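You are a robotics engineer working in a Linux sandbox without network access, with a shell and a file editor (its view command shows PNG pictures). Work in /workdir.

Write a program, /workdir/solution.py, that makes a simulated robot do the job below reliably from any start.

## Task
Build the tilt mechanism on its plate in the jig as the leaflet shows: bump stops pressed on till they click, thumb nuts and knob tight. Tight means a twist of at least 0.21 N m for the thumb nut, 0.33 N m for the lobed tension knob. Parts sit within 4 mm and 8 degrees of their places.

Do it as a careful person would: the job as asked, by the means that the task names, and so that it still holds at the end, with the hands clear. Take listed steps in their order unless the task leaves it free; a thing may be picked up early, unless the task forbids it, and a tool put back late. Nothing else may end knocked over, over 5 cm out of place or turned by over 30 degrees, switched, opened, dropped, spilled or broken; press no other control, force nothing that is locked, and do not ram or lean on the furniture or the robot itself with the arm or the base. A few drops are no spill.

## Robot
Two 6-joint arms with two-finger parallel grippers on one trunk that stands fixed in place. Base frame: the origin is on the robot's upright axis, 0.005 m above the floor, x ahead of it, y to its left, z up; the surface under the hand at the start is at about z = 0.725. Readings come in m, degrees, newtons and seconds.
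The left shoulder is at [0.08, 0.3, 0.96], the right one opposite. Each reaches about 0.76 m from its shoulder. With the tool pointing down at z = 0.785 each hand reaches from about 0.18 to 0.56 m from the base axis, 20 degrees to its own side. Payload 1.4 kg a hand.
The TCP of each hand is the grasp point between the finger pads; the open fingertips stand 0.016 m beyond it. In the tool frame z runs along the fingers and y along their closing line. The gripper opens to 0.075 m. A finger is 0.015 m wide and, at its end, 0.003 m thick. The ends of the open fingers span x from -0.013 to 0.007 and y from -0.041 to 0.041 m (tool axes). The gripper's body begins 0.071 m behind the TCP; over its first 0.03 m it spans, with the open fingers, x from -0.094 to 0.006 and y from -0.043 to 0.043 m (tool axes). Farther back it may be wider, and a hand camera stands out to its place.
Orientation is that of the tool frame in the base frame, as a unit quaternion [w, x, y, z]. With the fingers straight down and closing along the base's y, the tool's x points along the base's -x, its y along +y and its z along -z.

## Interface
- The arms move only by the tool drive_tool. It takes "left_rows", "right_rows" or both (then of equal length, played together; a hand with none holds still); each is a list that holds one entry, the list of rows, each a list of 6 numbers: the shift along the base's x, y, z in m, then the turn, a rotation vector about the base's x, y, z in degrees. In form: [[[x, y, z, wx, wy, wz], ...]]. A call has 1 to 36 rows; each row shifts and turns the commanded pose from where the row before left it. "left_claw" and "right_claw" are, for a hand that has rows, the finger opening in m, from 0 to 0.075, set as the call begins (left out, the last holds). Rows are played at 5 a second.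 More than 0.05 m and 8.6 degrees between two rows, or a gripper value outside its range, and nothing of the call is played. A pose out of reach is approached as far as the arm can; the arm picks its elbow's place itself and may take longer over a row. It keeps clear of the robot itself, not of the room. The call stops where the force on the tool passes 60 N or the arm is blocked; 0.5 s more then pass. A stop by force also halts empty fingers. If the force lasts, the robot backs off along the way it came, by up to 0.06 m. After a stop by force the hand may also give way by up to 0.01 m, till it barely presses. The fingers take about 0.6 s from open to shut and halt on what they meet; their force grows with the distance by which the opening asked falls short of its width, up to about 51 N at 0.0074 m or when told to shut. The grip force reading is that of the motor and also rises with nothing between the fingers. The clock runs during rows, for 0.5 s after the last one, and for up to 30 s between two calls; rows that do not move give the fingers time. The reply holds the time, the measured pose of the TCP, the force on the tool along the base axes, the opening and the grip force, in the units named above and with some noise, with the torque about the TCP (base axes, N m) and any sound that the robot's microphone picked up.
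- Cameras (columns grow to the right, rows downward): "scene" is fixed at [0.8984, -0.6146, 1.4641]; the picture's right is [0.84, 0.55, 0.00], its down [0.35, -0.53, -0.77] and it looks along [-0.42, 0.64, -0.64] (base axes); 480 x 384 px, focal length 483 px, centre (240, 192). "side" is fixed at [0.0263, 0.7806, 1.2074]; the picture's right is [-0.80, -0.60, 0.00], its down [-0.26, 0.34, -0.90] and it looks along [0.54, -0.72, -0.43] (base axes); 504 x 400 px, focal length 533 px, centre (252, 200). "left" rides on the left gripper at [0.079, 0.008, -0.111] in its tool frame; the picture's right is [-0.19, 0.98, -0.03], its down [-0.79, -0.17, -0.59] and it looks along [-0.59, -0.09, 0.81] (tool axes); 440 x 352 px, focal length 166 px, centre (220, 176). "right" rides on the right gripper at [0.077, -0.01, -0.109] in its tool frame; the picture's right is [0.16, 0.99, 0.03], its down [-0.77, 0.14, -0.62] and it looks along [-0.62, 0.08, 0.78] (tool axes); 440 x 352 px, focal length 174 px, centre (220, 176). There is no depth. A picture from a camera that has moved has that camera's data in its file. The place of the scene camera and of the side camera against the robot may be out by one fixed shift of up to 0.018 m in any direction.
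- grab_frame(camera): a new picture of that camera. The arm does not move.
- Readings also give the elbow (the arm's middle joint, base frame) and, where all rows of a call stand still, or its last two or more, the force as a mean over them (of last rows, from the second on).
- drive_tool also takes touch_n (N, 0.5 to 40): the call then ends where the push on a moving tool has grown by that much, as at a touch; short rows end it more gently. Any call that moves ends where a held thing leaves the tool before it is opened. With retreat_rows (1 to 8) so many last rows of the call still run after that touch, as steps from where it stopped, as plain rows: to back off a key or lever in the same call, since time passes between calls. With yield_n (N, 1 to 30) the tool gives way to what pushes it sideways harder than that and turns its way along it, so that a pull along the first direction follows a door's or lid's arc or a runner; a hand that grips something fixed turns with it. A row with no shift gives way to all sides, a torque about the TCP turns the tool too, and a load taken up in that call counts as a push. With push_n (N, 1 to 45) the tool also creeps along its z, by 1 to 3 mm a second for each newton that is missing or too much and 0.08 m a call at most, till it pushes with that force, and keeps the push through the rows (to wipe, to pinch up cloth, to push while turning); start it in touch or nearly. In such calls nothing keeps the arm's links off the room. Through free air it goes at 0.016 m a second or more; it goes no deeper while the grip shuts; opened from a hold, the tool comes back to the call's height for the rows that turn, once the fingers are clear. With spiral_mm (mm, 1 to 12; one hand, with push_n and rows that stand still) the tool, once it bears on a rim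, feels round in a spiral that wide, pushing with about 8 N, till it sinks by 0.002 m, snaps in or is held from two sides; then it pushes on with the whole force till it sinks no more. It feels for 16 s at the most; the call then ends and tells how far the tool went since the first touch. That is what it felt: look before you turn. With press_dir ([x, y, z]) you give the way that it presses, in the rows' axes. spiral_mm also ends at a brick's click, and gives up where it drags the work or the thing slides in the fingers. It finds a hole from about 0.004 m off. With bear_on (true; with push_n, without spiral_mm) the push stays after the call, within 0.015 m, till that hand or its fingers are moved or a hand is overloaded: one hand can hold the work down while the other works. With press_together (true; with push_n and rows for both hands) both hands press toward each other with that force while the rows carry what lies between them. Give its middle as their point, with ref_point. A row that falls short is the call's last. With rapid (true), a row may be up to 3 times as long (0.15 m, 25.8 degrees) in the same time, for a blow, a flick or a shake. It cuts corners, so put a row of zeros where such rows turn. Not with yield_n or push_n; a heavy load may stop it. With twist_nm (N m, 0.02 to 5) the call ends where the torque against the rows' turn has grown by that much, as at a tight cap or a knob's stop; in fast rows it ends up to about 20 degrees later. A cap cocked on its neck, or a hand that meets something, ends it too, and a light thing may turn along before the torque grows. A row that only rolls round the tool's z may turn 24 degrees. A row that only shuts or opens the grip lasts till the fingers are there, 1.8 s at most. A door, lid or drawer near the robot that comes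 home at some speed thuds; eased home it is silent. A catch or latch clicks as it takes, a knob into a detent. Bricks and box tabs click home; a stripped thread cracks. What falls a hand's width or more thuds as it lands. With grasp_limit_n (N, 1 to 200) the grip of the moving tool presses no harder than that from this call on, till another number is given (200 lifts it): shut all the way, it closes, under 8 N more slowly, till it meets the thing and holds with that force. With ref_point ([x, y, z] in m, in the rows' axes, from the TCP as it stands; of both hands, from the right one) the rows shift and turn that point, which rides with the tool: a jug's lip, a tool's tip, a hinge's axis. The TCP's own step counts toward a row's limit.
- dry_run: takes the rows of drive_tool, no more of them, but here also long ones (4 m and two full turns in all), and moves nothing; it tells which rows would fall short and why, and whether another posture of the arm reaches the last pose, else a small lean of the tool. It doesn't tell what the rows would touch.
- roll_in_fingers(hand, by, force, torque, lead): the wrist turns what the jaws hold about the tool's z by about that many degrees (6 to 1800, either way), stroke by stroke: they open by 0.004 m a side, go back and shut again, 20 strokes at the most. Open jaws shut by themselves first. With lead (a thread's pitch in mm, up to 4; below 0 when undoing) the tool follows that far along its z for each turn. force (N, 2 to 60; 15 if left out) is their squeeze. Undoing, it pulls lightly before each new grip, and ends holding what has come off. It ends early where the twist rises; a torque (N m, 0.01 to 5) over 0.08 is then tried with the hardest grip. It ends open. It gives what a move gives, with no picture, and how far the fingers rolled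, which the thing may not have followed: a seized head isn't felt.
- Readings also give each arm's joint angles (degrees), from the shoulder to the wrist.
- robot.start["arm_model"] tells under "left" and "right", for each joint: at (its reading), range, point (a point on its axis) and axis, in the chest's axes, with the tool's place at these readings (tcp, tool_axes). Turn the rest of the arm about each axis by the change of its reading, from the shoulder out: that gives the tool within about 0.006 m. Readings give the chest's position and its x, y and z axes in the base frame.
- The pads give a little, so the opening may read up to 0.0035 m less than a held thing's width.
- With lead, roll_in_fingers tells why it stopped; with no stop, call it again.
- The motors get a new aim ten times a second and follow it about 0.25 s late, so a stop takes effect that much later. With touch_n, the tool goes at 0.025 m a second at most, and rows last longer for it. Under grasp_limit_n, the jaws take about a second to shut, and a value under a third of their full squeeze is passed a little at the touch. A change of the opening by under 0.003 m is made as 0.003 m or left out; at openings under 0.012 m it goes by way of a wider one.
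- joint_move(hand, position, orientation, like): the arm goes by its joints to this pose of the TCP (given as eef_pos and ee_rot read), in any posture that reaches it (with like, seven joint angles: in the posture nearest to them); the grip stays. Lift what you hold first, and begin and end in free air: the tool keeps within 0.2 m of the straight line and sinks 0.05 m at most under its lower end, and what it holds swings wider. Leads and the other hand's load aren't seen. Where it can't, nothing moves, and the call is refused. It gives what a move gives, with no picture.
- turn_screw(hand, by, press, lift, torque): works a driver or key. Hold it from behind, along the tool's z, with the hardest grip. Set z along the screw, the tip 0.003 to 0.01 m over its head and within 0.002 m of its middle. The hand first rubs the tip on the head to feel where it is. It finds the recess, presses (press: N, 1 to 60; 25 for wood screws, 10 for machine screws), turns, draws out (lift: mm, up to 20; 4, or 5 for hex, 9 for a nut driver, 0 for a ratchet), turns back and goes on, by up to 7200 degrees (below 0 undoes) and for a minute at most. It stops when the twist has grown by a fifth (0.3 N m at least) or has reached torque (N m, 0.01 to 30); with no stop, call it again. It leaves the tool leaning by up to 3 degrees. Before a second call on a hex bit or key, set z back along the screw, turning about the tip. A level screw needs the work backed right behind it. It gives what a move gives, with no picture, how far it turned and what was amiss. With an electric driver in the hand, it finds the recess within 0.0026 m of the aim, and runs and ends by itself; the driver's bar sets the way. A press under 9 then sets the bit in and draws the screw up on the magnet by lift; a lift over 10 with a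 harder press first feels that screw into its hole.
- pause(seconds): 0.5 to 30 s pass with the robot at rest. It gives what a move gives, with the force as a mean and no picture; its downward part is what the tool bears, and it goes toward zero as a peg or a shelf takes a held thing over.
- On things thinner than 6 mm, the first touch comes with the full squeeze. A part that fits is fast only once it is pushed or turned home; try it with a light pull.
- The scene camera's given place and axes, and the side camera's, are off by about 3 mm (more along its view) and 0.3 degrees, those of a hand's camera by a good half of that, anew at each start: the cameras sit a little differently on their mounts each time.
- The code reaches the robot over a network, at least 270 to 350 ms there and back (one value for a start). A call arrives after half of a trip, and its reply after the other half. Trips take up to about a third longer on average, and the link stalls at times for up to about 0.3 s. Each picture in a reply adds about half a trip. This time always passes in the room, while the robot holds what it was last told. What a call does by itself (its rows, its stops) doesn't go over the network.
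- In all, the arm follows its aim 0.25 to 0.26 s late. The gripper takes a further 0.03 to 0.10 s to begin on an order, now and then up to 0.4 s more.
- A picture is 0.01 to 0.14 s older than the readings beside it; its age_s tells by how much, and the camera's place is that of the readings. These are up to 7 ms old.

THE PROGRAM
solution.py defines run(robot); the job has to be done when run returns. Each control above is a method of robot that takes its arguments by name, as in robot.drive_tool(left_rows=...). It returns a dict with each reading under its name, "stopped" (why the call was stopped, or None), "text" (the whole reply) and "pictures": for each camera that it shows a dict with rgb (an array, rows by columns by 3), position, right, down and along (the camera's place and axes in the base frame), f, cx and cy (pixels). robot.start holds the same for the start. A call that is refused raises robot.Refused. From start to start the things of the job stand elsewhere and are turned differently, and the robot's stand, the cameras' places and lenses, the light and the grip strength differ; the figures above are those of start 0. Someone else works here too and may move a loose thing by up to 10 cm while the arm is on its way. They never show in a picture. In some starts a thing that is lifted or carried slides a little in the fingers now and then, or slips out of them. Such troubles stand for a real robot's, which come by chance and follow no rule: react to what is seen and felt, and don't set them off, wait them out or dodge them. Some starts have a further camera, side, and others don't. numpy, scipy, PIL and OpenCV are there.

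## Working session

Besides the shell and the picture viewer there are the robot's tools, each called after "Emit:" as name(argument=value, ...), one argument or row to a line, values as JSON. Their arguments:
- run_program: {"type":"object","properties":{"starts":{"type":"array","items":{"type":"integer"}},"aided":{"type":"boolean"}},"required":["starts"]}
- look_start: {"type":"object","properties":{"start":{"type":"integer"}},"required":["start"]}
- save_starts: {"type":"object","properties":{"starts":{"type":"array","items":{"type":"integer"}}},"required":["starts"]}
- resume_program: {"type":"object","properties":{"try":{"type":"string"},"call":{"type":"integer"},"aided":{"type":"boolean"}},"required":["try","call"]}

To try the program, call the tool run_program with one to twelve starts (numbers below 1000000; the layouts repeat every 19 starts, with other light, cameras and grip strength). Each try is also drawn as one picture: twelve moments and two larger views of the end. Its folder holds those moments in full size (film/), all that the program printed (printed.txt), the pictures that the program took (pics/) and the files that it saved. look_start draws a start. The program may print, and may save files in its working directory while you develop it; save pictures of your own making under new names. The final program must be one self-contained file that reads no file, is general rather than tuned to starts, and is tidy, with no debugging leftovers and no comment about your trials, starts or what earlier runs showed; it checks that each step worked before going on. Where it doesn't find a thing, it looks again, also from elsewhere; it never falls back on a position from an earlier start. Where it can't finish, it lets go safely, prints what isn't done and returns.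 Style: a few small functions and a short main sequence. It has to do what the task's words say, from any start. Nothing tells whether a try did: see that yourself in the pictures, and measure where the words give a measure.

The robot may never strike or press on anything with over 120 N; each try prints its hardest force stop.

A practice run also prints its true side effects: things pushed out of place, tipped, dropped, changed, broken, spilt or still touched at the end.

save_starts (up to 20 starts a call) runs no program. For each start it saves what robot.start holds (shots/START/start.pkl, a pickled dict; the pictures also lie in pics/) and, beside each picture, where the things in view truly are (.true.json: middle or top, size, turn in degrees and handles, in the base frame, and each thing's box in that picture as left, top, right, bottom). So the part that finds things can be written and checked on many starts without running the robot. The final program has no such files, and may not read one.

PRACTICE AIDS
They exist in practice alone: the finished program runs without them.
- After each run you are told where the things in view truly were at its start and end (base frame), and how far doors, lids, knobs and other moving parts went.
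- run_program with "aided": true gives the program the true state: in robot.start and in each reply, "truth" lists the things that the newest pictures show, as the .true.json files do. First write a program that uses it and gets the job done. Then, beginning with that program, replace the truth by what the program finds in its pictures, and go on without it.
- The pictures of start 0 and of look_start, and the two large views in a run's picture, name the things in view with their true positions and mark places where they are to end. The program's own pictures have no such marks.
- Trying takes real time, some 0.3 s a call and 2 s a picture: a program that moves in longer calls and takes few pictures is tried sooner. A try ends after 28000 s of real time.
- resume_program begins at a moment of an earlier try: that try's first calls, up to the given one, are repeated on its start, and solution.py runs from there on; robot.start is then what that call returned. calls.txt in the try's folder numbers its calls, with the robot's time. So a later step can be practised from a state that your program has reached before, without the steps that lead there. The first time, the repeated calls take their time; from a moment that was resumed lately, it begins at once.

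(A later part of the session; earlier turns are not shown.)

```bash
cd /workdir && cat src/c_view.py src/d_shape.py
```

```text
from b_belief import *
# ---------------------------------------------------------------- pictures and the jig in them

PLATE_TOP, TABLE = 4, -12
BOARD = np.array([(180., -400), (180, 400), (-120, 400), (-120, -400)])
PLATE = np.array([(85., -120), (85, -92), (56, -60), (56, 20), (85, 46.3), (85, 120)])
PLATE = np.r_[PLATE, PLATE[::-1] * [-1, 1]]
PLATE_EDGES = {1: (.08, .92), 2: (.04, .96), 3: (.08, .92), 4: (.04, .36), 5: (.06, .18), 11: (.06, .18)}


def camera_pose(picture):
    pose = shift(1000 * np.array(picture["position"]))
    axes = np.array([picture["right"], picture["down"], picture["along"]]).T
    pose[:3, :3] = Rotation.from_matrix(axes).as_matrix()
    return pose


class View:
    """A picture with its camera's pose in the jig's frame; free marks what the hand doesn't hide."""

    def __init__(self, picture, pose):
        self.pixels = np.array(picture["rgb"], np.uint8)
        self.focal, self.centre = picture["f"], np.array([picture["cx"], picture["cy"]]) - 0.5
        self.pose = pose
        self.free = np.pad(np.ones(np.subtract(self.pixels.shape[:2], 4), np.uint8), 2)

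    @property
    def rgb(self):
        return np.float32(self.pixels)

    def depth(self, points):
        return (points - place_of(self.pose)) @ self.pose[:3, 2]

    def project(self, points):
        local = (points - place_of(self.pose)) @ self.pose[:3, :3]
        return self.focal * local[..., :2] / np.maximum(local[..., 2:], 1) + self.centre

    def without(self, solids):
        """The same view, but blind where these solids are."""
        view = copy(self)
        view.free = self.free.copy()
        for corners in (solid.reshape(-1, 3) for solid in solids if self.depth(solid).max() > 10):
            hull = cv2.convexHull(self.project(corners).clip(-4000, 4000).round().astype(np.int32))
            cv2.fillConvexPoly(view.free, hull, 0)
            cv2.polylines(view.free, [hull], True, 0, 3)
        return view

    def shows(self, pixels):
        return sample(self.free, pixels, cv2.INTER_NEAREST) > 0

    def across(self, points, outward, along):
        """The unit normals in the picture of edges that run through these points."""
        pixels = self.project(points)
        normals = unit(self.project(points + along) - pixels)[..., ::-1] * [1, -1]
        return normals * np.sign(np.sum((self.project(points + outward) - pixels) * normals, -1))[..., None]

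    def slopes(self, points, normals):
        """How many pixels each edge moves along its normal for a mm that its point moves."""
        local = (points - place_of(self.pose)) @ self.pose[:3, :3]
        back = -np.sum(normals * local[:, :2], 1) / local[:, 2]
        return (np.c_[normals, back] * self.focal / local[:, 2:]) @ self.pose[:3, :3].T


def sample(image, pixels, method=cv2.INTER_LINEAR):
    """The image's values at an array of pixel places."""
    flat = np.asarray(pixels, np.float32).reshape(-1, 2).clip(-4000, 4000)
    grid = np.resize(flat, (len(flat) // 256 + 1, 256, 2))
    values = cv2.remap(image, grid, None, method, borderMode=cv2.BORDER_REPLICATE)
    return values.reshape((-1,) + image.shape[2:])[:len(flat)].reshape(pixels.shape[:-1] + image.shape[2:])


def woodness(rgb):
    red, blue = rgb[..., 0], rgb[..., 2]
    return np.clip(5 * (red - blue) / (red + blue + 40), 0, 1)


def edge_profiles(image, pixels, normals, reach):
    """Offsets along the normals, and the height of the image's step at each of them."""
    pitch, blur = (0.5, 0.8) if reach < 6 else (1.0, 2.5)
    offsets = np.arange(-reach - 3 * blur, reach + 3 * blur + 0.01, pitch)
    line = pixels[:, None] + normals[:, None] * offsets[:, None]
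    aside = (normals[:, ::-1] * [1, -1])[:, None]
    values = sum(sample(image, line + k * aside, cv2.INTER_CUBIC) for k in (-1, 0, 1)) / 3
    return offsets, gaussian_filter1d(values, blur / pitch, axis=1, order=1) * 2.5 * blur / pitch


def strongest(offsets, steps, reach):
    """The offset and height of each profile's best step; the height is 0 where it has no peak."""
    best = np.where(np.abs(offsets) <= reach, steps * (1 - 0.3 * (offsets / reach) ** 2), -np.inf).argmax(1)
    before, peak, after = (steps[np.arange(len(best)), best + k] for k in (-1, 0, 1))
    between = np.clip(0.5 * (before - after) / np.minimum(before - 2 * peak + after, -1e-9), -1, 1)
    return offsets[best] + between * (offsets[1] - offsets[0]), peak * (peak >= np.maximum(before, after))


def jig_outline():
    """Points on the plate's and the board's outline: place, direction, and the height of the edge's foot."""
    pieces = [(BOARD[i], BOARD[(i + 1) % 4], (.01, .99), 0, -10.6, 8) for i in range(4)]
    for i, span in PLATE_EDGES.items():
        a, b = PLATE[i], PLATE[(i + 1) % 12]
        pieces += [(a, b, span, PLATE_TOP, 0, 3), (b * [-1, 1], a * [-1, 1], 1 - np.array(span), PLATE_TOP, 0, 3)]
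    rows = [[*(a + t * (b - a)), top, *unit(b - a), 0, foot] for a, b, span, top, foot, gap in pieces
            for t in np.linspace(*span, int(norm(b - a) * abs(span[1] - span[0]) / gap) + 1)]
    return np.split(np.array(rows), [3, 6], axis=1)


JIG_OUTLINE = jig_outline()


def jig_edges(view, reach):
    """The outline's points that show as edges: the points, the pixels found and their normals."""
    points, along, foot = JIG_OUTLINE
    outward, on_plate = np.cross(along, Z), points[:, 2] > 0
    facing = np.sum((place_of(view.pose) - points) * outward, 1) > 0
    points = np.where(facing[:, None], np.c_[points[:, :2], foot], points)
    pixels, normals = view.project(points), view.across(points, outward, along)
    keep = view.shows(pixels) & (view.depth(points) > 30)
    points, pixels, normals, on_plate = points[keep], pixels[keep], normals[keep], on_plate[keep]
    if len(points) < 10:
        return points, pixels, normals
    red, _, blue = cv2.split(view.rgb)
    layers = np.dstack([red / 100, (blue - red) / 50]) if reach < 6 else woodness(view.rgb)[..., None] * np.float32([1, -1])
    offsets, steps = edge_profiles(layers, pixels, normals, reach)
    offsets, heights = strongest(offsets, np.where(on_plate[:, None], steps[..., 0], steps[..., 1]), reach)
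    good = heights > 0.25
    return points[good], (pixels + normals * (offsets + 0.18)[:, None])[good], normals[good]


def track_jig(view, cover):
    """Move the view's pose till the jig's outline lies on its edges.

    Returns the picture's information on that pose and how many points agree.
    """
    expected, weight, agree = view.pose, np.zeros((6, 6)), 0
    doubt = np.sqrt(np.trace(cover[:3, :3]) + 9 * np.trace(cover[3:, 3:]))
    for reach in [r for r in (40, 30, 20, 12, 8) if r < 4 * doubt] + [5, 3, 2.5]:
        points, found, normals = jig_edges(view, reach)
        if len(points) < 10:
            return np.zeros((6, 6)), 0
        spread = max(reach / 6, 0.4)
        for _ in range(4):
            miss = np.sum((view.project(points) - found) * normals, 1)
            slopes = view.slopes(points, normals)
            slopes = np.c_[-slopes, np.radians(np.cross(slopes, points - place_of(view.pose)))]
            trust = 0.5 / (spread ** 2 + miss ** 2)
            weight = slopes.T @ (slopes * trust[:, None])
            pull = slopes.T @ (trust * miss) + inv(cover) @ step_between(expected, view.pose)
            view.pose = stepped(view.pose, -np.linalg.solve(weight + inv(cover), pull))
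        agree = np.sum(np.abs(miss) < 0.7)
    return weight, agree


def plan_points(xs, ys, height):
    """A level grid of points: rows run along x, columns along y."""
    return np.stack(np.broadcast_arrays(xs[:, None], ys[None, :], float(height)), -1)


def search_jig(view, reach):
    """Where the jig's pattern of wood fits best, as a pose in the frame that the view now has."""
    xs, ys = np.arange(-200 - reach, 261 + reach, 4.), np.arange(-480 - reach, 481 + reach, 4.)
    points = plan_points(xs, ys, 0)
    pixels = view.project(points)
    wood = (sample(woodness(view.rgb), pixels) - 0.4) * (view.shows(pixels) & (view.depth(points) > 30))
    fits = []
    for heading in np.arange(-24, 25, 2.):
        pattern = np.full((116, 241), -0.5, np.float32)
        for outline, value in ((BOARD, 1), (PLATE, -3)):
            corners = (outline @ turn(Z, heading)[:2, :2].T + [200, 480]) / 4
            cv2.fillPoly(pattern, [corners[:, ::-1].round().astype(np.int32)], value)
        _, score, _, (column, row) = cv2.minMaxLoc(cv2.matchTemplate(np.float32(wood), pattern, cv2.TM_CCORR))
        fits.append((score, 4 * row - reach, 4 * column - reach, heading))
    _, x, y, heading = max(fits)
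    return shift([x, y, 0]) @ turn(Z, heading)
from c_view import *
# ---------------------------------------------------------------- shapes, and fitting them to pictures

def circle(count=24):
    return carry(turn(Z, np.arange(count) * 360 / count), [X / 2])[:, 0, :2]


def loft(outline, *levels):
    """A solid as a stack of counter-clockwise rings: the outline at each scale and height."""
    return np.array([np.c_[scale * np.array(outline), np.full(len(outline), z)] for scale, z in levels])


def drum(diameter, low, high, x=0, y=0):
    return loft(circle(12 if diameter < 10 else 24), (diameter, low), (diameter, high)) + [x, y, 0]


def block(xs, ys, zs):
    return loft([(xs[0], ys[0]), (xs[1], ys[0]), (xs[1], ys[1]), (xs[0], ys[1])], (1, zs[0]), (1, zs[1]))


def rod(*levels):
    return carry(turn(Y, 90), loft(circle(), *levels))


def edges_of(solid, hole):
    """Rows of a point on an edge, its direction, the normals of its two faces, its length and whether it is sharp."""
    runs = np.roll(solid, -1, 1) - solid
    up = unit(np.cross(solid[0], runs[0]).sum(0)) + 0 * solid[:1]
    sides = unit(np.cross(runs[:-1], np.diff(solid, axis=0)))
    faces = np.r_[-up, up][:len(solid)] if hole else np.r_[-up, sides, up]
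    edges = [(solid, runs, faces, faces)] if hole else [
        (solid, runs, faces[1:], faces[:-1]), (solid[:-1], np.diff(solid, axis=0), np.roll(sides, 1, 1), sides)]
    rows = []
    for start, run, first, second in np.concatenate([np.stack(edge, -2).reshape(-1, 4, 3) for edge in edges]):
        count = int(norm(run) / min(3.5 + norm(run) / 25, 10)) + 1
        if hole or np.cross(first, second) @ run > 1e-6:
            rows += [np.r_[start + (k + 0.5) / count * run, unit(run), first, second, norm(run) / count,
                           hole or first @ second < 0.6] for k in range(count)]
    return rows


class Shape:
    """Solids, the holes through them, and solids that are mostly out of sight."""

    def __init__(self, solids, holes=(), hidden=()):
        self.solids = [*solids, *hidden]
        self.corners = np.concatenate([solid.reshape(-1, 3) for solid in self.solids])
        rows = np.array(sum([edges_of(s, False) for s in solids] + [edges_of(h, True) for h in holes], []))
        self.points, self.along, self.first, self.second = np.split(rows[:, :12], 4, axis=1)
        self.length, self.sharp = rows[:, 12], rows[:, 13] > 0

    def edges(self, poses, view):
        """The edge points that face a view: whose pose they are, their places, normals in the picture, lengths in pixels."""
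        sight = carry(inv(poses), [place_of(view.pose)]) - self.points
        first, second = np.sum(sight * self.first, -1) > 0, np.sum(sight * self.second, -1) > 0
        owner, index = np.nonzero((first != second) | (first & self.sharp))
        points, along = (np.einsum("nij,nj->ni", poses[owner, :3, :3], local[index]) for local in (self.points, self.along))
        points += place_of(poses)[owner]
        run = view.project(points + along) - view.project(points)
        return owner, points, unit(run)[:, ::-1] * [1, -1], norm(run, axis=1) * self.length[index]


def find_edges(shape, pose, view, reach):
    """The shape's edge points with the pixels found for them, their normals and weights."""
    _, points, normals, length = shape.edges(pose[None], view)
    pixels = view.project(points)
    keep = view.shows(pixels) & (view.depth(points) > 30)
    points, normals, pixels, weights = points[keep], normals[keep], pixels[keep], (np.minimum(length, 3) / 3)[keep]
    if not keep.any():
        return points, pixels, normals, weights, weights
    offsets, steps = edge_profiles(view.rgb, pixels, normals, reach)
    offsets, heights = strongest(offsets, norm(steps, axis=-1), reach)
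    return points, pixels + normals * offsets[:, None], normals, weights, heights ** 2 / (heights ** 2 + 25 ** 2)


def fit_shape(shape, pose, views, cover, reaches=(3, 2, 1.5, 1.5), expected=None):
    """Move a shape onto its edges in the views; cover tells how far it may be from where it is expected.

    Returns the pose, the pictures' information on it and the share of edges that were found.
    """
    expected = pose if expected is None else expected
    for reach in reaches:
        found = [(view, *find_edges(shape, pose, view, reach)) for view in views]
        start, spread = pose, max(reach / 4, 0.4)
        for _ in range(3):
            weight, pull, agree, total = np.zeros((6, 6)), inv(cover) @ step_between(expected, pose), 0, 1e-9
            for view, points, pixels, normals, share, clear in found:
                points = carry(pose @ inv(start), points)
                miss = np.sum((view.project(points) - pixels) * normals, 1)
                slopes = view.slopes(points, normals)
                slopes = np.c_[slopes, np.radians(np.cross(points - place_of(pose), slopes))]
                trust = share * clear / (spread ** 2 + miss ** 2)
                weight += slopes.T @ (slopes * trust[:, None])
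                pull += slopes.T @ (trust * miss)
                agree, total = agree + np.sum(share * clear * (np.abs(miss) < 0.8)), total + share.sum()
            pose = stepped(pose, -np.linalg.solve(weight + inv(cover), pull))
    return pose, weight, agree / total
```

```bash
cd /workdir && cat src/e_parts.py src/f_hand.py
```

```text
from d_shape import *
# ---------------------------------------------------------------- the jig and the parts

STUDS = [(28, 88), (-28, 88), (28, -80), (-28, -80)]
LONG_STUD = (0, -32)
FIXTURES = [
    loft(BOARD, (1, TABLE), (1, 0)), loft(PLATE, (1, 0), (1, PLATE_TOP)), drum(8, 0, 99, *LONG_STUD), drum(6, 0, 15, 0, 32),
    *[drum(6, 0, 47, *stud) for stud in STUDS],
    *[drum(6, 0, 14, x, -32) for x in (-30, 30)],
    *[block((x - 10, x + 10), (-12, 20), (0, 10)) for x in (-30, 30)],
    *[block((x - 2, x + 2), (46, 66), (0, 28)) for x in (-30, 70)],
    *[block((-49, 49), (y - 7, y + 7), (0, 7)) for y in (-128, 128)],
    *[block((x - 7, x + 7), (y - 12, y + 12), (0, 7)) for x in (-92, 92) for y in (-104, 90)],
    *[drum(6, 0, 12, 74, y) for y in (172, 218, 264, 310)],
    *[drum(12, 0, 15, x, y) for x, y in ((20, 215), (90, -170), (91, -235), (95, -310))],
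    *[block((x - 4, x + 4), (y - 12, y + 12), (0, 22)) for x, y in ((-68, 296), (-11, 296), (-50, 365), (60, 365))],
    *[block((-36, 36), (y - 4, y + 4), (0, 12)) for y in (-216, -316)], block((-24, -16), (334, 342), (0, 18))]


def spins(count, span=360):
    return turn(Z, np.arange(count) * span / count)


SPINS, HALF_TURNS, ON_SIDE, ON_HEAD = spins(24), spins(2), turn(Y, 90), turn(Y, 180)
# Colours against the table's: the least and most of ln(red / green), ln(green / blue) and ln(brightness).
RED = [(0.5, 0.1, -1.5), (1.5, 3, 0.3)]
BRASS = [(0.1, 0.45, -2), (0.55, 3, 0.6)]
BLUE = [(-1.5, -1, -1.8), (0.05, -0.15, 0)]
WHITE = [(-0.05, -0.07, -0.55), (0.11, 0.15, 0.7)]
BLACK = [(-0.15, -0.15, -2.5), (0.2, 0.25, -0.75)]
SLATE = [(-0.12, -0.16, -1.2), (0.04, 0.02, -0.2)]
MIRROR = [(-0.06, -0.08, -1.2), (0.28, 0.45, 0.15)]


class Kind:
    """A kind of part, standing upright on its origin.

    Each grip is a closing line (None: any line across z), the point for the pads' middle and the width there.
    Its twins are the poses in which it works the same, its rests those in which it can lie on level ground.
    """

    def __init__(self, name, colour, least_score, shape, grips, twins, rests):
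        self.name, self.colour, self.least_score, self.shape, self.grips = name, np.array(colour), least_score, shape, grips
        self.twins, self.round, self.reversible = twins, len(twins) >= len(SPINS), len(twins) > len(SPINS)
        self.size = np.ptp(shape.corners, axis=0)
        self.sway = min(0.55 * np.degrees(np.arctan2(self.size[:2].min(), self.size[2])), 17)
        self.middle = (shape.corners.min(0) + shape.corners.max(0)) / 2
        self.rests = self.set_down(np.concatenate(rests))

    def set_down(self, poses):
        """These poses, shifted so that the part's middle is over the origin and its lowest point at zero height."""
        poses = shift(-carry(poses, [self.middle])[:, 0]) @ poses
        return shift(-carry(poses, self.shape.corners)[..., 2].min(1)[:, None] * Z) @ poses


def tube(name, colour, least_score, width, height, bore, grip_height):
    """A round part that works either way up."""
    return Kind(name, colour, least_score, Shape([drum(width, 0, height)], [drum(bore, 0, height)]),
                [(None, grip_height * Z, width), (None, (height - grip_height) * Z, width), (Z, height / 2 * Z, height)],
                np.r_[SPINS, SPINS @ shift(height * Z) @ ON_HEAD], [SPINS[:1], spins(12, 180) @ ON_SIDE])


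SADDLE = [(-12, 0), (12, 0), (12, 22), (7.2, 22), (5.4, 18.3), (5.4, 10), (-5.4, 10), (-5.4, 18.3), (-7.2, 22), (-12, 22)]
LOBES = circle(36) * (44.6 + 3.1 * np.cos(np.arange(36) * np.pi / 3))[:, None]

STOP = Kind("bump stop", RED, 0.42, Shape([loft(circle(), (16, 0), (16, 17), (10, 21))], [drum(6.6, 0, 21)[:1]]),
            [(None, 11 * Z, 16), (Z, 10.5 * Z, 21)], SPINS, [[np.eye(4), ON_HEAD], SPINS @ ON_SIDE])
BUSH = Kind("saddle bush", WHITE, 0.36, Shape([carry(turn(Z, 90) @ turn(X, 90), loft(SADDLE, (1, -6), (1, 6)))]),
            [(Y, 16 * Z, 24), (X, 16 * Z, 12), (Z, 11 * Z, 22)], HALF_TURNS,
            [spins(12, 180), spins(12, 180) @ ON_HEAD, SPINS @ ON_SIDE, SPINS @ turn(X, 90)])
PIN = Kind("pivot pin", MIRROR, 0.3, Shape([rod((14, -42), (14, -38), (10, -38), (10, 38), (14, 38), (14, 42))]),
           [(Y, np.array([x, 0, 1.]), 10) for x in (-5, 5)], (HALF_TURNS[:, None] @ turn(X, np.arange(-18, 19, 9))).reshape(-1, 4, 4),
           [spins(36, 180)])
SMALL_SPRING = tube("small spring", BRASS, 0.28, 12.2, 14.6, 8.5, 10)
LEVER = Kind("height lever rod", MIRROR, 0.36,
             Shape([rod((8, -45), (8, -39), (14, -39), (14, -35), (8, -35), (8, -25), (14, -25), (14, -21), (8, -21), (8, 105)),
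                    block((-7, 7), (-34, -4), (-1.5, 1.5)), block((105, 139), (-10.5, 10.5), (-3, 3))]),
             [(Y, np.array([35, 0, 1.]), 8)], SPINS[:1], [spins(96)])
SLEEVE = tube("spacer sleeve", MIRROR, 0.38, 14, 30, 6.5, 21)
COVER = Kind("mechanism cover", SLATE, 0.45,
             Shape([block((-42, 42), (-99, 99), (0, 4)), drum(38, 4, 30, 0, 28)],
                   [drum(7.5, 0, 4, x, y - 4) for x, y in STUDS] + [drum(9.3, 0, 4, 0, -36), drum(28.5, 4, 30, 0, 28)[1:]]),
             [(None, np.array([0, 28, 17.]), 38)], SPINS[:1], [spins(96)])
NUT = Kind("thumb nut", BRASS, 0.48, Shape([drum(21.6, 4, 13)], [drum(6, 0, 13)], [drum(13, 0, 4)]),
           [(None, 11 * Z, 22), (None, 7 * Z, 22), (Z, 6.5 * Z, 13)], SPINS, [[np.eye(4), ON_HEAD], SPINS @ ON_SIDE])
TENSION_SPRING = tube("tension spring", BLUE, 0.3, 21.6, 39.5, 14.5, 28)
DISC = tube("thrust disc", WHITE, 0.6, 32, 8, 9.2, 7)
KNOB = Kind("tension knob", BLACK, 0.55, Shape([loft(LOBES, (1, 9), (1, 28), (0.82, 32))], [], [drum(25, 0, 9)]),
            [(turn(Z, angle)[:3, 0], 20 * Z, 43 if angle % 60 else 47.7) for angle in range(0, 180, 30)], spins(6),
            [spins(5, 60), spins(5, 60) @ ON_HEAD, SPINS @ ON_SIDE @ turn(Z, 30)])
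COVER.rests = shift(12 * Z) @ COVER.rests

# Where the parts go, in the leaflet's order, and from how far above that they first meet their seat.
Seat = namedtuple("Seat", "kind pose depth")
SEATS = [
    *[Seat(STOP, shift([x, -32, 4]), 10) for x in (30, -30)],
    *[Seat(BUSH, shift([x, 4, 4]), 6) for x in (30, -30)],
    Seat(PIN, shift([0, 4, 19.5]), 11),
    Seat(SMALL_SPRING, shift([0, 32, 4]), 11),
    Seat(LEVER, shift([0, 56, 20.5]), 11),
    *[Seat(SLEEVE, shift([*stud, 4]), 43) for stud in STUDS],
    Seat(COVER, shift([0, 4, 34]), 65),
    *[Seat(NUT, shift([*stud, 38]), 9) for stud in STUDS],
    Seat(TENSION_SPRING, shift([*LONG_STUD, 38]), 61),
    Seat(DISC, shift([*LONG_STUD, 78]), 21),
    Seat(KNOB, shift([*LONG_STUD, 86]), 13)]
HOMES = {PIN: shift([-40, 296, 19.5]), LEVER: shift([-20, 365, 19.5]), DISC: shift([90, -235, 6])}


class Part:
    def __init__(self, kind, pose, score=1):
        self.kind, self.pose, self.score, self.seat = kind, pose, score, None

    def overlaps(self, other):
        """Whether either part's middle lies in or close to the other's box."""
        return any(np.all(np.abs(carry(inv(a.pose), b.middle) - a.kind.middle) < a.kind.size / 2 + 4)
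                   for a, b in ((self, other), (other, self)))

    @property
    def middle(self):
        return carry(self.pose, self.kind.middle)

    @property
    def solids(self):
        return [carry(self.pose, solid) for solid in self.kind.shape.solids]


class Ground:
    """A map of the heights of the table, the jig and these parts: half mm over the table for each square mm."""
    CORNER, SIZE = np.array([-450, -700]), (950, 1400)

    def __init__(self, parts=()):
        self.maps = {0: np.zeros(self.SIZE, np.uint8)}
        for solid in sorted(FIXTURES + sum([part.solids for part in parts], []), key=lambda s: s[..., 2].max()):
            rings = (solid[..., :2] - self.CORNER)[..., ::-1].round().astype(np.int32)
            outline = rings[0] if np.ptp(rings, axis=0).max() < 1 else cv2.convexHull(rings.reshape(-1, 2))
            cv2.fillPoly(self.maps[0], [outline], 2 * float(solid[..., 2].max() - TABLE))

    def height(self, points, margin=0):
        """The greatest height within the margin round each point, or the least for a margin below zero."""
        if margin not in self.maps:
            disc = cv2.getStructuringElement(cv2.MORPH_ELLIPSE, (2 * abs(margin) + 1,) * 2)
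            self.maps[margin] = (cv2.dilate if margin > 0 else cv2.erode)(self.maps[0], disc)
        rows, columns = ((points[..., k] + (0.5 - self.CORNER[k])).astype(int).clip(0, self.SIZE[k] - 1) for k in (0, 1))
        return self.maps[margin][rows, columns] / 2 + TABLE

    def floor(self, points):
        """The height without what is too narrow to stand on."""
        if "floor" not in self.maps:
            self.maps["floor"] = cv2.morphologyEx(self.maps[0], cv2.MORPH_OPEN, np.ones((25, 25)))
        return self.height(points, "floor")

    def headroom(self, poses, points, margin):
        """How far each pose could sink before one of its points comes down on something."""
        points = carry(poses, points)
        return (points[..., 2] - self.height(points, margin)).min(-1)
from e_parts import *
# ---------------------------------------------------------------- the hands

def finger_solids(outline, gap):
    """A piece of both fingers, from its corners' x and z in the tool's frame and the thickness there."""
    x, z, thickness = np.array(outline, float).T
    finger = np.array([np.c_[x, 0 * x + gap / 2, z], np.c_[x, thickness + gap / 2, z]])
    return [finger, (finger * [1, -1, 1])[::-1]]


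def fingers_shown(gap):
    """The fingers' ends as the hand's camera sees them, then their roots."""
    return (finger_solids([(6, -25, 10.3), (-35.6, -25, 10.3), (-6.7, 15, 2.4), (6, 15, 2.4)], gap + 0.7)
            + finger_solids([(6, -70, 32), (-100, -70, 26), (-100, -52, 26), (-40, -22, 10), (6, -22, 10)], gap))


def skin(solid, pitch):
    """Points all over a solid with four corners to a ring."""
    counts = [int(norm(np.diff(solid.reshape(2, 4, 3)[:, [0, 1, 3, 2]].reshape(2, 2, 2, 3), axis=k), axis=-1).max() / pitch) + 2
              for k in range(3)]
    shares = np.stack(np.meshgrid(*[np.linspace(0, 1, count) for count in counts]), -1).reshape(-1, 3)
    a, b, c = shares[((shares == 0) | (shares == 1)).any(1)].T
    return np.einsum("in,jn,ijk->nk", [1 - a, a], [(1 - b) * (1 - c), (1 - b) * c, b * c, b * (1 - c)], solid)


def hand_points(gap, mount):
    """Points on the fingertips, and on the rest of the gripper and its camera, in the tool's frame."""
    tips = finger_solids([(6, -8, 7.5), (-29, -8, 7.5), (-6.5, 16, 3), (6, 16, 3)], gap)
    rest = (finger_solids([(6, -25, 11), (-45, -25, 11), (-29, -8, 7.5), (6, -8, 7.5)], gap)
            + finger_solids([(6, -62, 24), (-70, -44, 16), (-45, -25, 11), (6, -25, 11)], gap)
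            + finger_solids([(-60, -66, 16), (-97, -66, 16), (-97, -54, 16), (-70, -44, 16)], gap)
            + [block((-94, 6), (-44, 44), (-76, -70)), block((0, 75), (-9, 9), (-113, -106)), block((-76, -12), (-32, 32), (-200, -76)),
               carry(mount, block((-12, 12), (-12, 12), (-12, 12)))])
    return np.concatenate([skin(s, 4) for s in tips]), np.concatenate([skin(s, 8 if s[..., 2].min() > -150 else 25) for s in rest])


class Hand:
    """One arm with its gripper and camera; it takes and gives poses in the jig's frame."""

    def __init__(self, robot, belief, side):
        self.robot, self.belief, self.side = robot, belief, side
        self.reading = None
        self.take(robot.start)
        self.aim = self.reading
        self.mount = inv(self.reading) @ camera_pose(robot.start["pictures"][side])
        self.part, self.hold, self.parked, self.outlines = None, None, False, {}

    def take(self, reply):
        before, self.reply = self.reading, reply
        w, x, y, z = self.read("ee_rot")
        self.reading = shift(1000 * self.read("eef_pos"))
        self.reading[:3, :3] = Rotation.from_quat([x, y, z, w]).as_matrix()
        if before is not None:
            self.belief.moved(self.side, joint_angles(self.side, self.reading) - joint_angles(self.side, before))

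    def read(self, name):
        return np.array(self.reply[f"{self.side}_{name}"])

    @property
    def pose(self):
        return self.belief.tool(self.side, self.reading)

    @property
    def gap(self):
        return 1000 * self.read("gripper_width") / self.belief.size

    def angles(self, poses):
        """The joint angles that reach these poses, near enough for planning."""
        return joint_angles(self.side, self.belief.to_base(poses)) - self.belief.errors(self.side)[1]

    def slack(self, poses):
        """How many degrees the joint that is nearest its limit has left."""
        angles = self.angles(poses)
        return np.minimum(angles - JOINT_LOW, JOINT_HIGH - angles).min(-1)

    def points(self, gap):
        gap = round(gap * self.belief.size)
        if gap not in self.outlines:
            self.outlines[gap] = hand_points(gap, self.mount)
        return [points / self.belief.size for points in self.outlines[gap]]

    def path(self, start, goal, speed):
        """Readings along a straight line, easing in and out, with the joints turning evenly."""
        first, last = joint_angles(self.side, np.array([start, goal]))
        swing = np.abs(np.add.reduceat(last - first, [0, 1, 4, 5])).sum()
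        count = int(max(5 * norm(place_of(goal - start)) / speed, swing / 8, np.abs(last - first).max() / 7)) + 1
        shares = np.cumsum(np.convolve(np.ones(count), np.ones(min(count, 3))))
        shares /= shares[-1]
        path = np.array([link_poses(self.side, first + t * (last - first))[-1] for t in shares])
        path[:, :3, 3] = place_of(start) + shares[:, None] * place_of(goal - start)
        return list(path)

    def follow(self, path, gap=None, **options):
        """Command these readings row by row, going on from the last aim; tells why it stopped, if it did."""
        if gap is not None:
            options[f"{self.side}_claw"] = float(np.clip(gap * self.belief.size / 1000, 0, 0.075))
        path = np.array([self.aim] + path)
        rows = step_between(path[:-1], path[1:]) * [1e-3, 1e-3, 1e-3, 1, 1, 1]
        for first in range(0, len(rows), 36):
            options[f"{self.side}_rows"] = [rows[first:first + 36].tolist()]
            self.take(self.robot.drive_tool(**options))
            if self.reply["stopped"]:
                break
        self.aim = self.reading if self.reply["stopped"] else path[-1]
        return self.reply["stopped"]

    def bear(self, *poses, speed=200, rest=0, **options):
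        """Aim at these poses one after the other; the soft arm presses on what holds it back."""
        path = [self.aim]
        for pose in poses:
            path += self.path(path[-1], self.belief.reading(self.side, pose), speed)
        return self.follow(path[1:] + path[-1:] * rest, **options)

    def move(self, *poses, **options):
        """Go through free air, making up for how far the arm now trails its aim."""
        self.aim = self.reading
        return self.bear(*poses, **options)

    def find_fingers(self, picture, mount):
        shape = Shape(fingers_shown(self.gap * self.belief.size)[:2])
        shape.sharp[:], shape.length[shape.points[:, 2] < -20] = False, 0
        view = View(picture, scaled(self.belief.seat(self.side, mount), self.belief.size))
        pose, weight, agree = fit_shape(shape, np.eye(4), [view], np.diag([3, 3, 3, .01, .01, .01]) ** 2, (6, 4, 3, 2, 1.5))
        if agree > 0.6:
            self.belief.learn_seat(self.side, mount, place_of(pose), weight[:3, :3] / 4)

    def look(self, fingers=False):
        """Take a picture and learn from the jig in it, and from the open fingers if told to."""
        picture = self.robot.grab_frame(camera=self.side)["pictures"][self.side]
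        mount = inv(self.reading) @ camera_pose(picture)
        if fingers:
            self.find_fingers(picture, mount)
        pose, slope = self.belief.expect(self.side, self.reading, mount)
        view = View(picture, pose)
        for solid in fingers_shown(self.gap * self.belief.size):
            view.hide(carry(self.pose, solid.reshape(-1, 3) / self.belief.size))
        weight, view.agree = track_jig(view, slope @ self.belief.cover @ slope.T)
        view.miss = step_between(pose, view.pose)
        if view.agree >= 25:
            self.belief.learn(self.side, self.reading, mount, view.pose, weight)
        view.tool = self.pose
        view.pose = view.tool @ self.belief.seat(self.side, mount)
        return view
```

```bash
cd /workdir && cat src/g_plan.py src/h_find.py
```

```text
from f_hand import *
# ---------------------------------------------------------------- choosing how to move a part

PAD = 8 * Z
LEANS, HEADINGS = np.arange(-40, 61, 4.), np.arange(-180, 180, 12.)
ATTITUDES = tool_pose(0 * Z, *np.meshgrid(HEADINGS, LEANS)).reshape(-1, 4, 4)
Way = namedtuple("Way", "cost hand grasp width goal", defaults=[np.inf, None, None, 0, None])


def lean_of(tool):
    return 180 - tilt_of(tool)


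def grasps(kind, pose):
    """For each grip the tool poses round a part, and the width that they meet."""
    for line, point, width in kind.grips:
        axis, headings, slant = pose[:3, :3] @ (Z if line is None else line), HEADINGS, np.eye(4)
        if line is None and abs(axis[2]) < 0.99:
            headings = heading_of(axis) + np.array([0, 180])
        elif line is not None:
            headings, slant = heading_of(axis) + np.array([90, -90]), turn(unit(np.cross(axis, Z)), np.degrees(np.arcsin(axis[2].clip(-1, 1))))
        if tilt_of(slant) < 40:
            tools = tool_pose(0 * Z, *np.meshgrid(headings, LEANS)).reshape(-1, 4, 4)
            yield shift(carry(pose, point)) @ slant @ tools @ shift(-PAD), width


def strain(hand, tools):
    """What speaks against these tool poses for the arm; infinite where they or the room above them are out of reach."""
    slack = np.minimum(hand.slack(tools), hand.slack(raised(tools, 40)) + 2)
    return np.where(slack < 4, np.inf, np.maximum(25 - slack, 0) ** 2 / 150)


def clearance(hand, ground, tools, gap):
    """How far the hand could sink from these poses, and a cost for things that stand close by."""
    tips, rest = hand.points(gap)
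    room = np.minimum(ground.headroom(tools, tips, 1) - 1.5, ground.headroom(tools, rest, 3) - 2)
    near = [ground.headroom(tools, points, margin) - np.minimum(room, 0) for points, margin in ((tips, 4), (rest, 9))]
    return room, np.clip(-near[0] / 3, 0, 1.5) + np.clip(-near[1] / 5, 0, 1.5)


def opening(hand, ground, tool, width):
    """The widest useful opening of the fingers for which there is room at this pose."""
    gaps = width + np.array([24, 18, 12, 8])
    rooms, crowds = np.array([clearance(hand, ground, tool, gap) for gap in gaps]).T
    return gaps[np.argmin(crowds + np.maximum(-rooms, 0) + np.arange(4) / 4)]


def picks(hand, ground, kind, pose, care=1):
    """The ways in which a hand can take a part, the best first."""
    ways = []
    for tools, width in grasps(kind, pose):
        costs = strain(hand, tools) + (care * lean_of(tools) / 40) ** 2
        tools, costs = tools[costs < np.inf], costs[costs < np.inf]
        room, crowd = clearance(hand, ground, tools, width + 10)
        lifts = np.maximum(-room, 0)
        bites = np.abs(tools[:, 2, :3]) @ [6, 0, 8] - lifts
        ways += [Way(cost + lift / 5, hand, raised(tool, lift), width)
                 for cost, tool, lift, bite in zip(costs + crowd, tools, lifts, bites) if bite > 3]
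    return sorted(ways, key=lambda way: way.cost)


def placing(way, ground, hold, goals, costs, bound=np.inf):
    """The way with the best of these goals for a part that sits in the hand as hold tells; none if it costs over the bound."""
    tools, best = goals @ inv(hold), Way(bound)
    costs = way.cost + costs + strain(way.hand, tools) + (lean_of(tools) / 40) ** 2 + np.where(lean_of(tools) > 64, np.inf, 0)
    for some in np.array_split(np.argsort(costs), len(costs) // 60 + 1)[:12]:
        if costs[some[0]] < best.cost:
            rooms, crowds = np.array([clearance(way.hand, ground, tools[some], way.width + more) for more in (0, 8)]).swapaxes(0, 1)
            totals = np.where(rooms.min(0) < -1, np.inf, costs[some] + crowds.mean(0))
            if totals.min() < best.cost:
                best = way._replace(cost=totals.min(), goal=goals[some[totals.argmin()]])
    return best


def best_way(ways, ground, part, goals_for):
    """The cheapest of these picks together with a placing; goals_for gives the goals and their costs for a hand and hold."""
    best, tried = Way(), set()
    for way in ways:
        hold = inv(way.grasp) @ part.pose
        likeness = way.hand, way.width, *(hold[:3, 2:] if part.kind.round else hold).round(1).ravel()
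        if way.cost < best.cost and likeness not in tried:
            tried.add(likeness)
            goals, costs = goals_for(way.hand, hold)
            if len(goals):
                best = min(best, placing(way, ground, hold, goals, costs, best.cost), key=lambda way: way.cost)
    return best


def onto(seat):
    """Goals on a seat; the tool has to stand upright to turn a thread, and had better do so elsewhere."""
    goals = seat.pose @ seat.kind.twins

    def goals_for(hand, hold):
        return goals, (lean_of(goals @ inv(hold)) / (2 if seat.kind in (NUT, KNOB) else 16)) ** 2
    return goals_for


def free_spots(hands, ground, kind):
    """Level places with room for a part, and a cost for the things round them."""
    spots = plan_points(np.arange(-320, 200, 15.), np.arange(-440, 440, 15.), 0).reshape(-1, 3)
    spots[:, 2] = ground.height(spots)
    radius = int(kind.size[:2].max() / 2)
    free = (ground.height(spots, radius + 14) == ground.height(spots, -radius - 8)) & np.isin(spots[:, 2], (0, TABLE))
    ahead = place_of(hands[0].belief.to_base(shift(spots)))[:, 0]
    spots = spots[free & (ahead > 240) & (ahead < 560)]
    return spots, sum(np.clip(ground.height(spots, radius + more) - spots[:, 2], 0, 30) / 50 for more in (25, 45))


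def ease(hand, places):
    """The strain of reaching straight down to these places."""
    shoulder = place_of(hand.belief.to_jig(shift(SHOULDER[hand.side])))
    return strain(hand, tool_pose(places + 15 * Z, heading_of(places - shoulder), 0 * places[..., 0]))


def aside(kind, spots, spot_costs, lying):
    """Goals on free spots: standing, or else lying with the top toward the arm, to be stood up from there."""
    def goals_for(hand, hold):
        poses = ATTITUDES @ hold
        tilts = tilt_of(poses)
        off = np.abs(tilts - 90) if lying else np.minimum(tilts, 180 - tilts if kind.reversible else 180)
        poses, off = kind.set_down(poses[off < kind.sway]), off[off < kind.sway]
        costs = spot_costs[:, None] + 3 * (off / kind.sway) ** 2
        if lying:
            outward = unit(spots - place_of(hand.belief.to_jig(shift(SHOULDER[hand.side]))) * [1, 1, 0])
            facing = outward @ poses[:, :3, 2].T
            costs = costs + 8 * (1 - np.abs(facing) if kind.reversible else 1 + facing)
        return (shift(spots)[:, None] @ poses).reshape(-1, 4, 4), costs.ravel()
    return goals_for


def plan(hands, parts, part, seat=None):
    """The next move of a part toward its seat: there, or else to where it stands better, or else to where it lies better.

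    Returns the way and whether it ends on the seat. With no seat, the part is only to be stood up.
    """
    rest = Ground([other for other in parts if other is not part])
    ways = sorted(sum([picks(hand, rest, part.kind, part.pose) for hand in hands], []), key=lambda way: way.cost)
    direct = best_way(ways, rest, part, onto(seat)) if seat else Way()
    if direct.cost < 6 or part.kind in (COVER, LEVER, PIN):
        return direct, True
    spots, costs = free_spots(hands, rest, part.kind)
    at_seat = [(picks(hand, rest, part.kind, seat.pose, 3) + [Way()])[0].cost if seat else 0 for hand in hands]
    onward = costs + (np.min([ease(hand, spots) + cost for hand, cost in zip(hands, at_seat)], 0) - min(*at_seat, 99)).clip(0, 12)
    few = np.argsort(onward)[:200:4]
    standing = best_way(ways, rest, part, aside(part.kind, spots[few], onward[few], False))
    if direct.cost < standing.cost + 4:
        return direct, True
    if standing.hand:
        return standing, False
    near = [norm(place_of(hand.belief.to_base(shift(spots)))[:, :2] - SHOULDER[hand.side][:2], axis=1) for hand in hands]
    onward = costs + (np.abs(np.min(near, 0) - 290) / 40) ** 2
    few = np.argsort(onward)[:100:3]
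    return best_way(ways, rest, part, aside(part.kind, spots[few], onward[few], True)), False
from g_plan import *
# ---------------------------------------------------------------- finding parts in the pictures

CELL, TILE = 3, 24
PALE = (BUSH, SLEEVE, DISC, PIN, LEVER)
EASIEST_FIRST = [LEVER, PIN, COVER, KNOB, DISC, TENSION_SPRING, STOP, NUT, SMALL_SPRING, BUSH, SLEEVE]
RESTING, LEANING = np.diag([3, 3, 0.7, 2, 2, 10]) ** 2, np.diag([3, 3, 3, 10, 10, 10]) ** 2


def grain(view):
    """For each pixel the direction of the edge there as a doubled angle, faint ones fading out, and whether it is free."""
    if not hasattr(view, "grain"):
        smooth = cv2.GaussianBlur(view.rgb, (0, 0), 0.7)
        slope = (cv2.Sobel(smooth, -1, 1, 0) + 1j * cv2.Sobel(smooth, -1, 0, 1)) / 8
        energy = np.sum(np.abs(slope) ** 2, -1)
        doubled = np.sum(slope ** 2, -1) / (energy + 12 + 4 * np.median(energy)) * view.free
        view.grain = np.dstack([127 * doubled.real, 127 * doubled.imag, view.free]).astype(np.int8)
    return view.grain


def edge_scores(shape, poses, shifts, views):
    """How well a shape's edges run along the pictures' edges, from -1 to 1, for each pose with each shift."""
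    total, weight = np.zeros((2, len(poses), len(shifts)))
    for view in views:
        owner, points, normals, length = shape.edges(poses, view)
        local = np.float32((points - place_of(view.pose)) @ view.pose[:3, :3]).T[:, :, None] + np.float32(shifts @ view.pose[:3, :3]).T[:, None]
        pixels = np.float32(view.focal) * local[:2] / np.maximum(local[2], 1) + np.float32(view.centre + 0.5)[:, None, None]
        image = grain(view)
        found = image[pixels[1].clip(0, len(image) - 1).astype(int), pixels[0].clip(0, image.shape[1] - 1).astype(int)]
        doubled = np.complex64((normals @ [1, 1j]) ** 2 / 127)[:, None]
        shares = np.float32((owner == np.arange(len(poses))[:, None]) * np.minimum(length, 8))
        total += shares @ (found[..., 0] * doubled.real + found[..., 1] * doubled.imag)
        weight += shares @ found[..., 2]
    return total / (weight + 25)


def score_of(kind, pose, views):
    return edge_scores(kind.shape, pose[None], np.zeros((1, 3)), views)[0, 0]


def settle(kind, pose, views, doubt=RESTING):
    """A guess of a part's pose fitted to the views, with its score."""
    pose = fit_shape(kind.shape, pose, views, doubt, (4, 3, 2, 1.5))[0]
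    return score_of(kind, pose, views), pose


def best_views(views, point, ground, count=4):
    """The nearest views in which nothing that is known stands before this point."""
    good = []
    for view in views:
        sight = place_of(view.pose) - point
        ray = point + unit(sight) * np.arange(24, 140, 2.)[:, None]
        if view.depth(point) > 60 and view.shows(view.project(point)) and np.all(ray[:, 2] > ground.height(ray)):
            good.append((norm(sight), view))
    return [view for _, view in sorted(good, key=lambda pair: pair[0])[:count]]


class Search:
    """A search for parts among the cells of a level grid that are marked as open."""

    def __init__(self, views, cells, open_cells):
        self.views, self.cells, self.open, self.seen = views, cells, open_cells, []
        self.cells[..., 2] = Ground().floor(cells)
        points = self.cells + 6 * Z
        for view in views:
            shown = np.nonzero(view.shows(view.project(points)) & (view.depth(points) > 40))
            pixels = view.project(points[shown])
            red, green, blue = np.log(sample(cv2.blur(view.rgb, (3, 3)), pixels).clip(3) / view.white).T
            colours = np.c_[red - green, green - blue, np.log(np.exp([red, green, blue]).mean(0))]
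            edges = grain(view)[..., :2] / np.float32(127)
            cornered = cv2.blur(norm(edges, axis=-1), (15, 15)) - norm(cv2.blur(edges, (15, 15)), axis=-1)
            weights = (200 / norm(points[shown] - place_of(view.pose), axis=-1)) ** 4
            self.seen.append((shown, np.float32(colours), sample(cornered, pixels), np.float32(weights)))

    def likely(self, kind):
        """How much of what the pictures show round each cell looks like this kind."""
        votes, total = np.zeros((2,) + self.cells.shape[:2])
        for shown, colours, cornered, weights in self.seen:
            fits = np.all((colours > kind.colour[0]) & (colours < kind.colour[1]), 1)
            votes[shown] += weights * fits * (cornered > 0.12 if kind in PALE else 1)
            total[shown] += weights
        window = (int(kind.size.min() / CELL / 2) | 1,) * 2
        return cv2.blur(votes / (total + 0.1) * self.open, (31, 31) if kind is COVER else window) * self.open

    def guesses(self, kind, ground, rests):
        """For each patch of likely cells the best few ways to lie there, each with its score."""
        likely = self.likely(kind) * (ground.height(self.cells, 2) < self.cells[..., 2] + (16 if kind is COVER else 2))
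        top = likely.max()
        while likely.max() > {COVER: 0.9 * top, SMALL_SPRING: 0.25}.get(kind, 0.5):
            peak = self.cells[np.unravel_index(likely.argmax(), likely.shape)]
            patch = norm((self.cells - peak)[..., :2], axis=-1) < TILE / 2 + 1
            shifts, likely[patch] = self.cells[patch & (likely > 0.2)] - peak, 0
            scores = edge_scores(kind.shape, shift(peak) @ rests, shifts, best_views(self.views, peak + 10 * Z, ground))
            yield [(scores[rest].max(), shift(peak + shifts[scores[rest].argmax()]) @ rests[rest])
                   for rest in np.argsort(-scores.max(1))[:3]]

    def find(self, kind, count, parts):
        """Up to so many more parts of a kind, clear of those that are known."""
        ground, found = Ground(parts), []
        if kind in HOMES:
            found = [settle(kind, HOMES[kind], best_views(self.views, carry(HOMES[kind], kind.middle), ground))]
        for rests, doubt in ((kind.rests, RESTING),):
            if len(apart(kind, found, parts)) < count:
                for patch in sorted(self.guesses(kind, ground, rests), key=lambda patch: -patch[0][0])[:2 * count + 4]:
                    views = best_views(self.views, carry(patch[0][1], kind.middle), ground)
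                    found += [settle(kind, pose, views, doubt) for _, pose in patch]
        return apart(kind, found, parts)[:count]


def apart(kind, found, parts):
    """The good ones of these scored poses as parts, the best first, without those that overlap another part."""
    kept = []
    for score, pose in sorted(found, key=lambda guess: -guess[0]):
        part = Part(kind, pose, score)
        if score > kind.least_score and not any(part.overlaps(other) for other in parts + kept):
            kept.append(part)
    return kept
```

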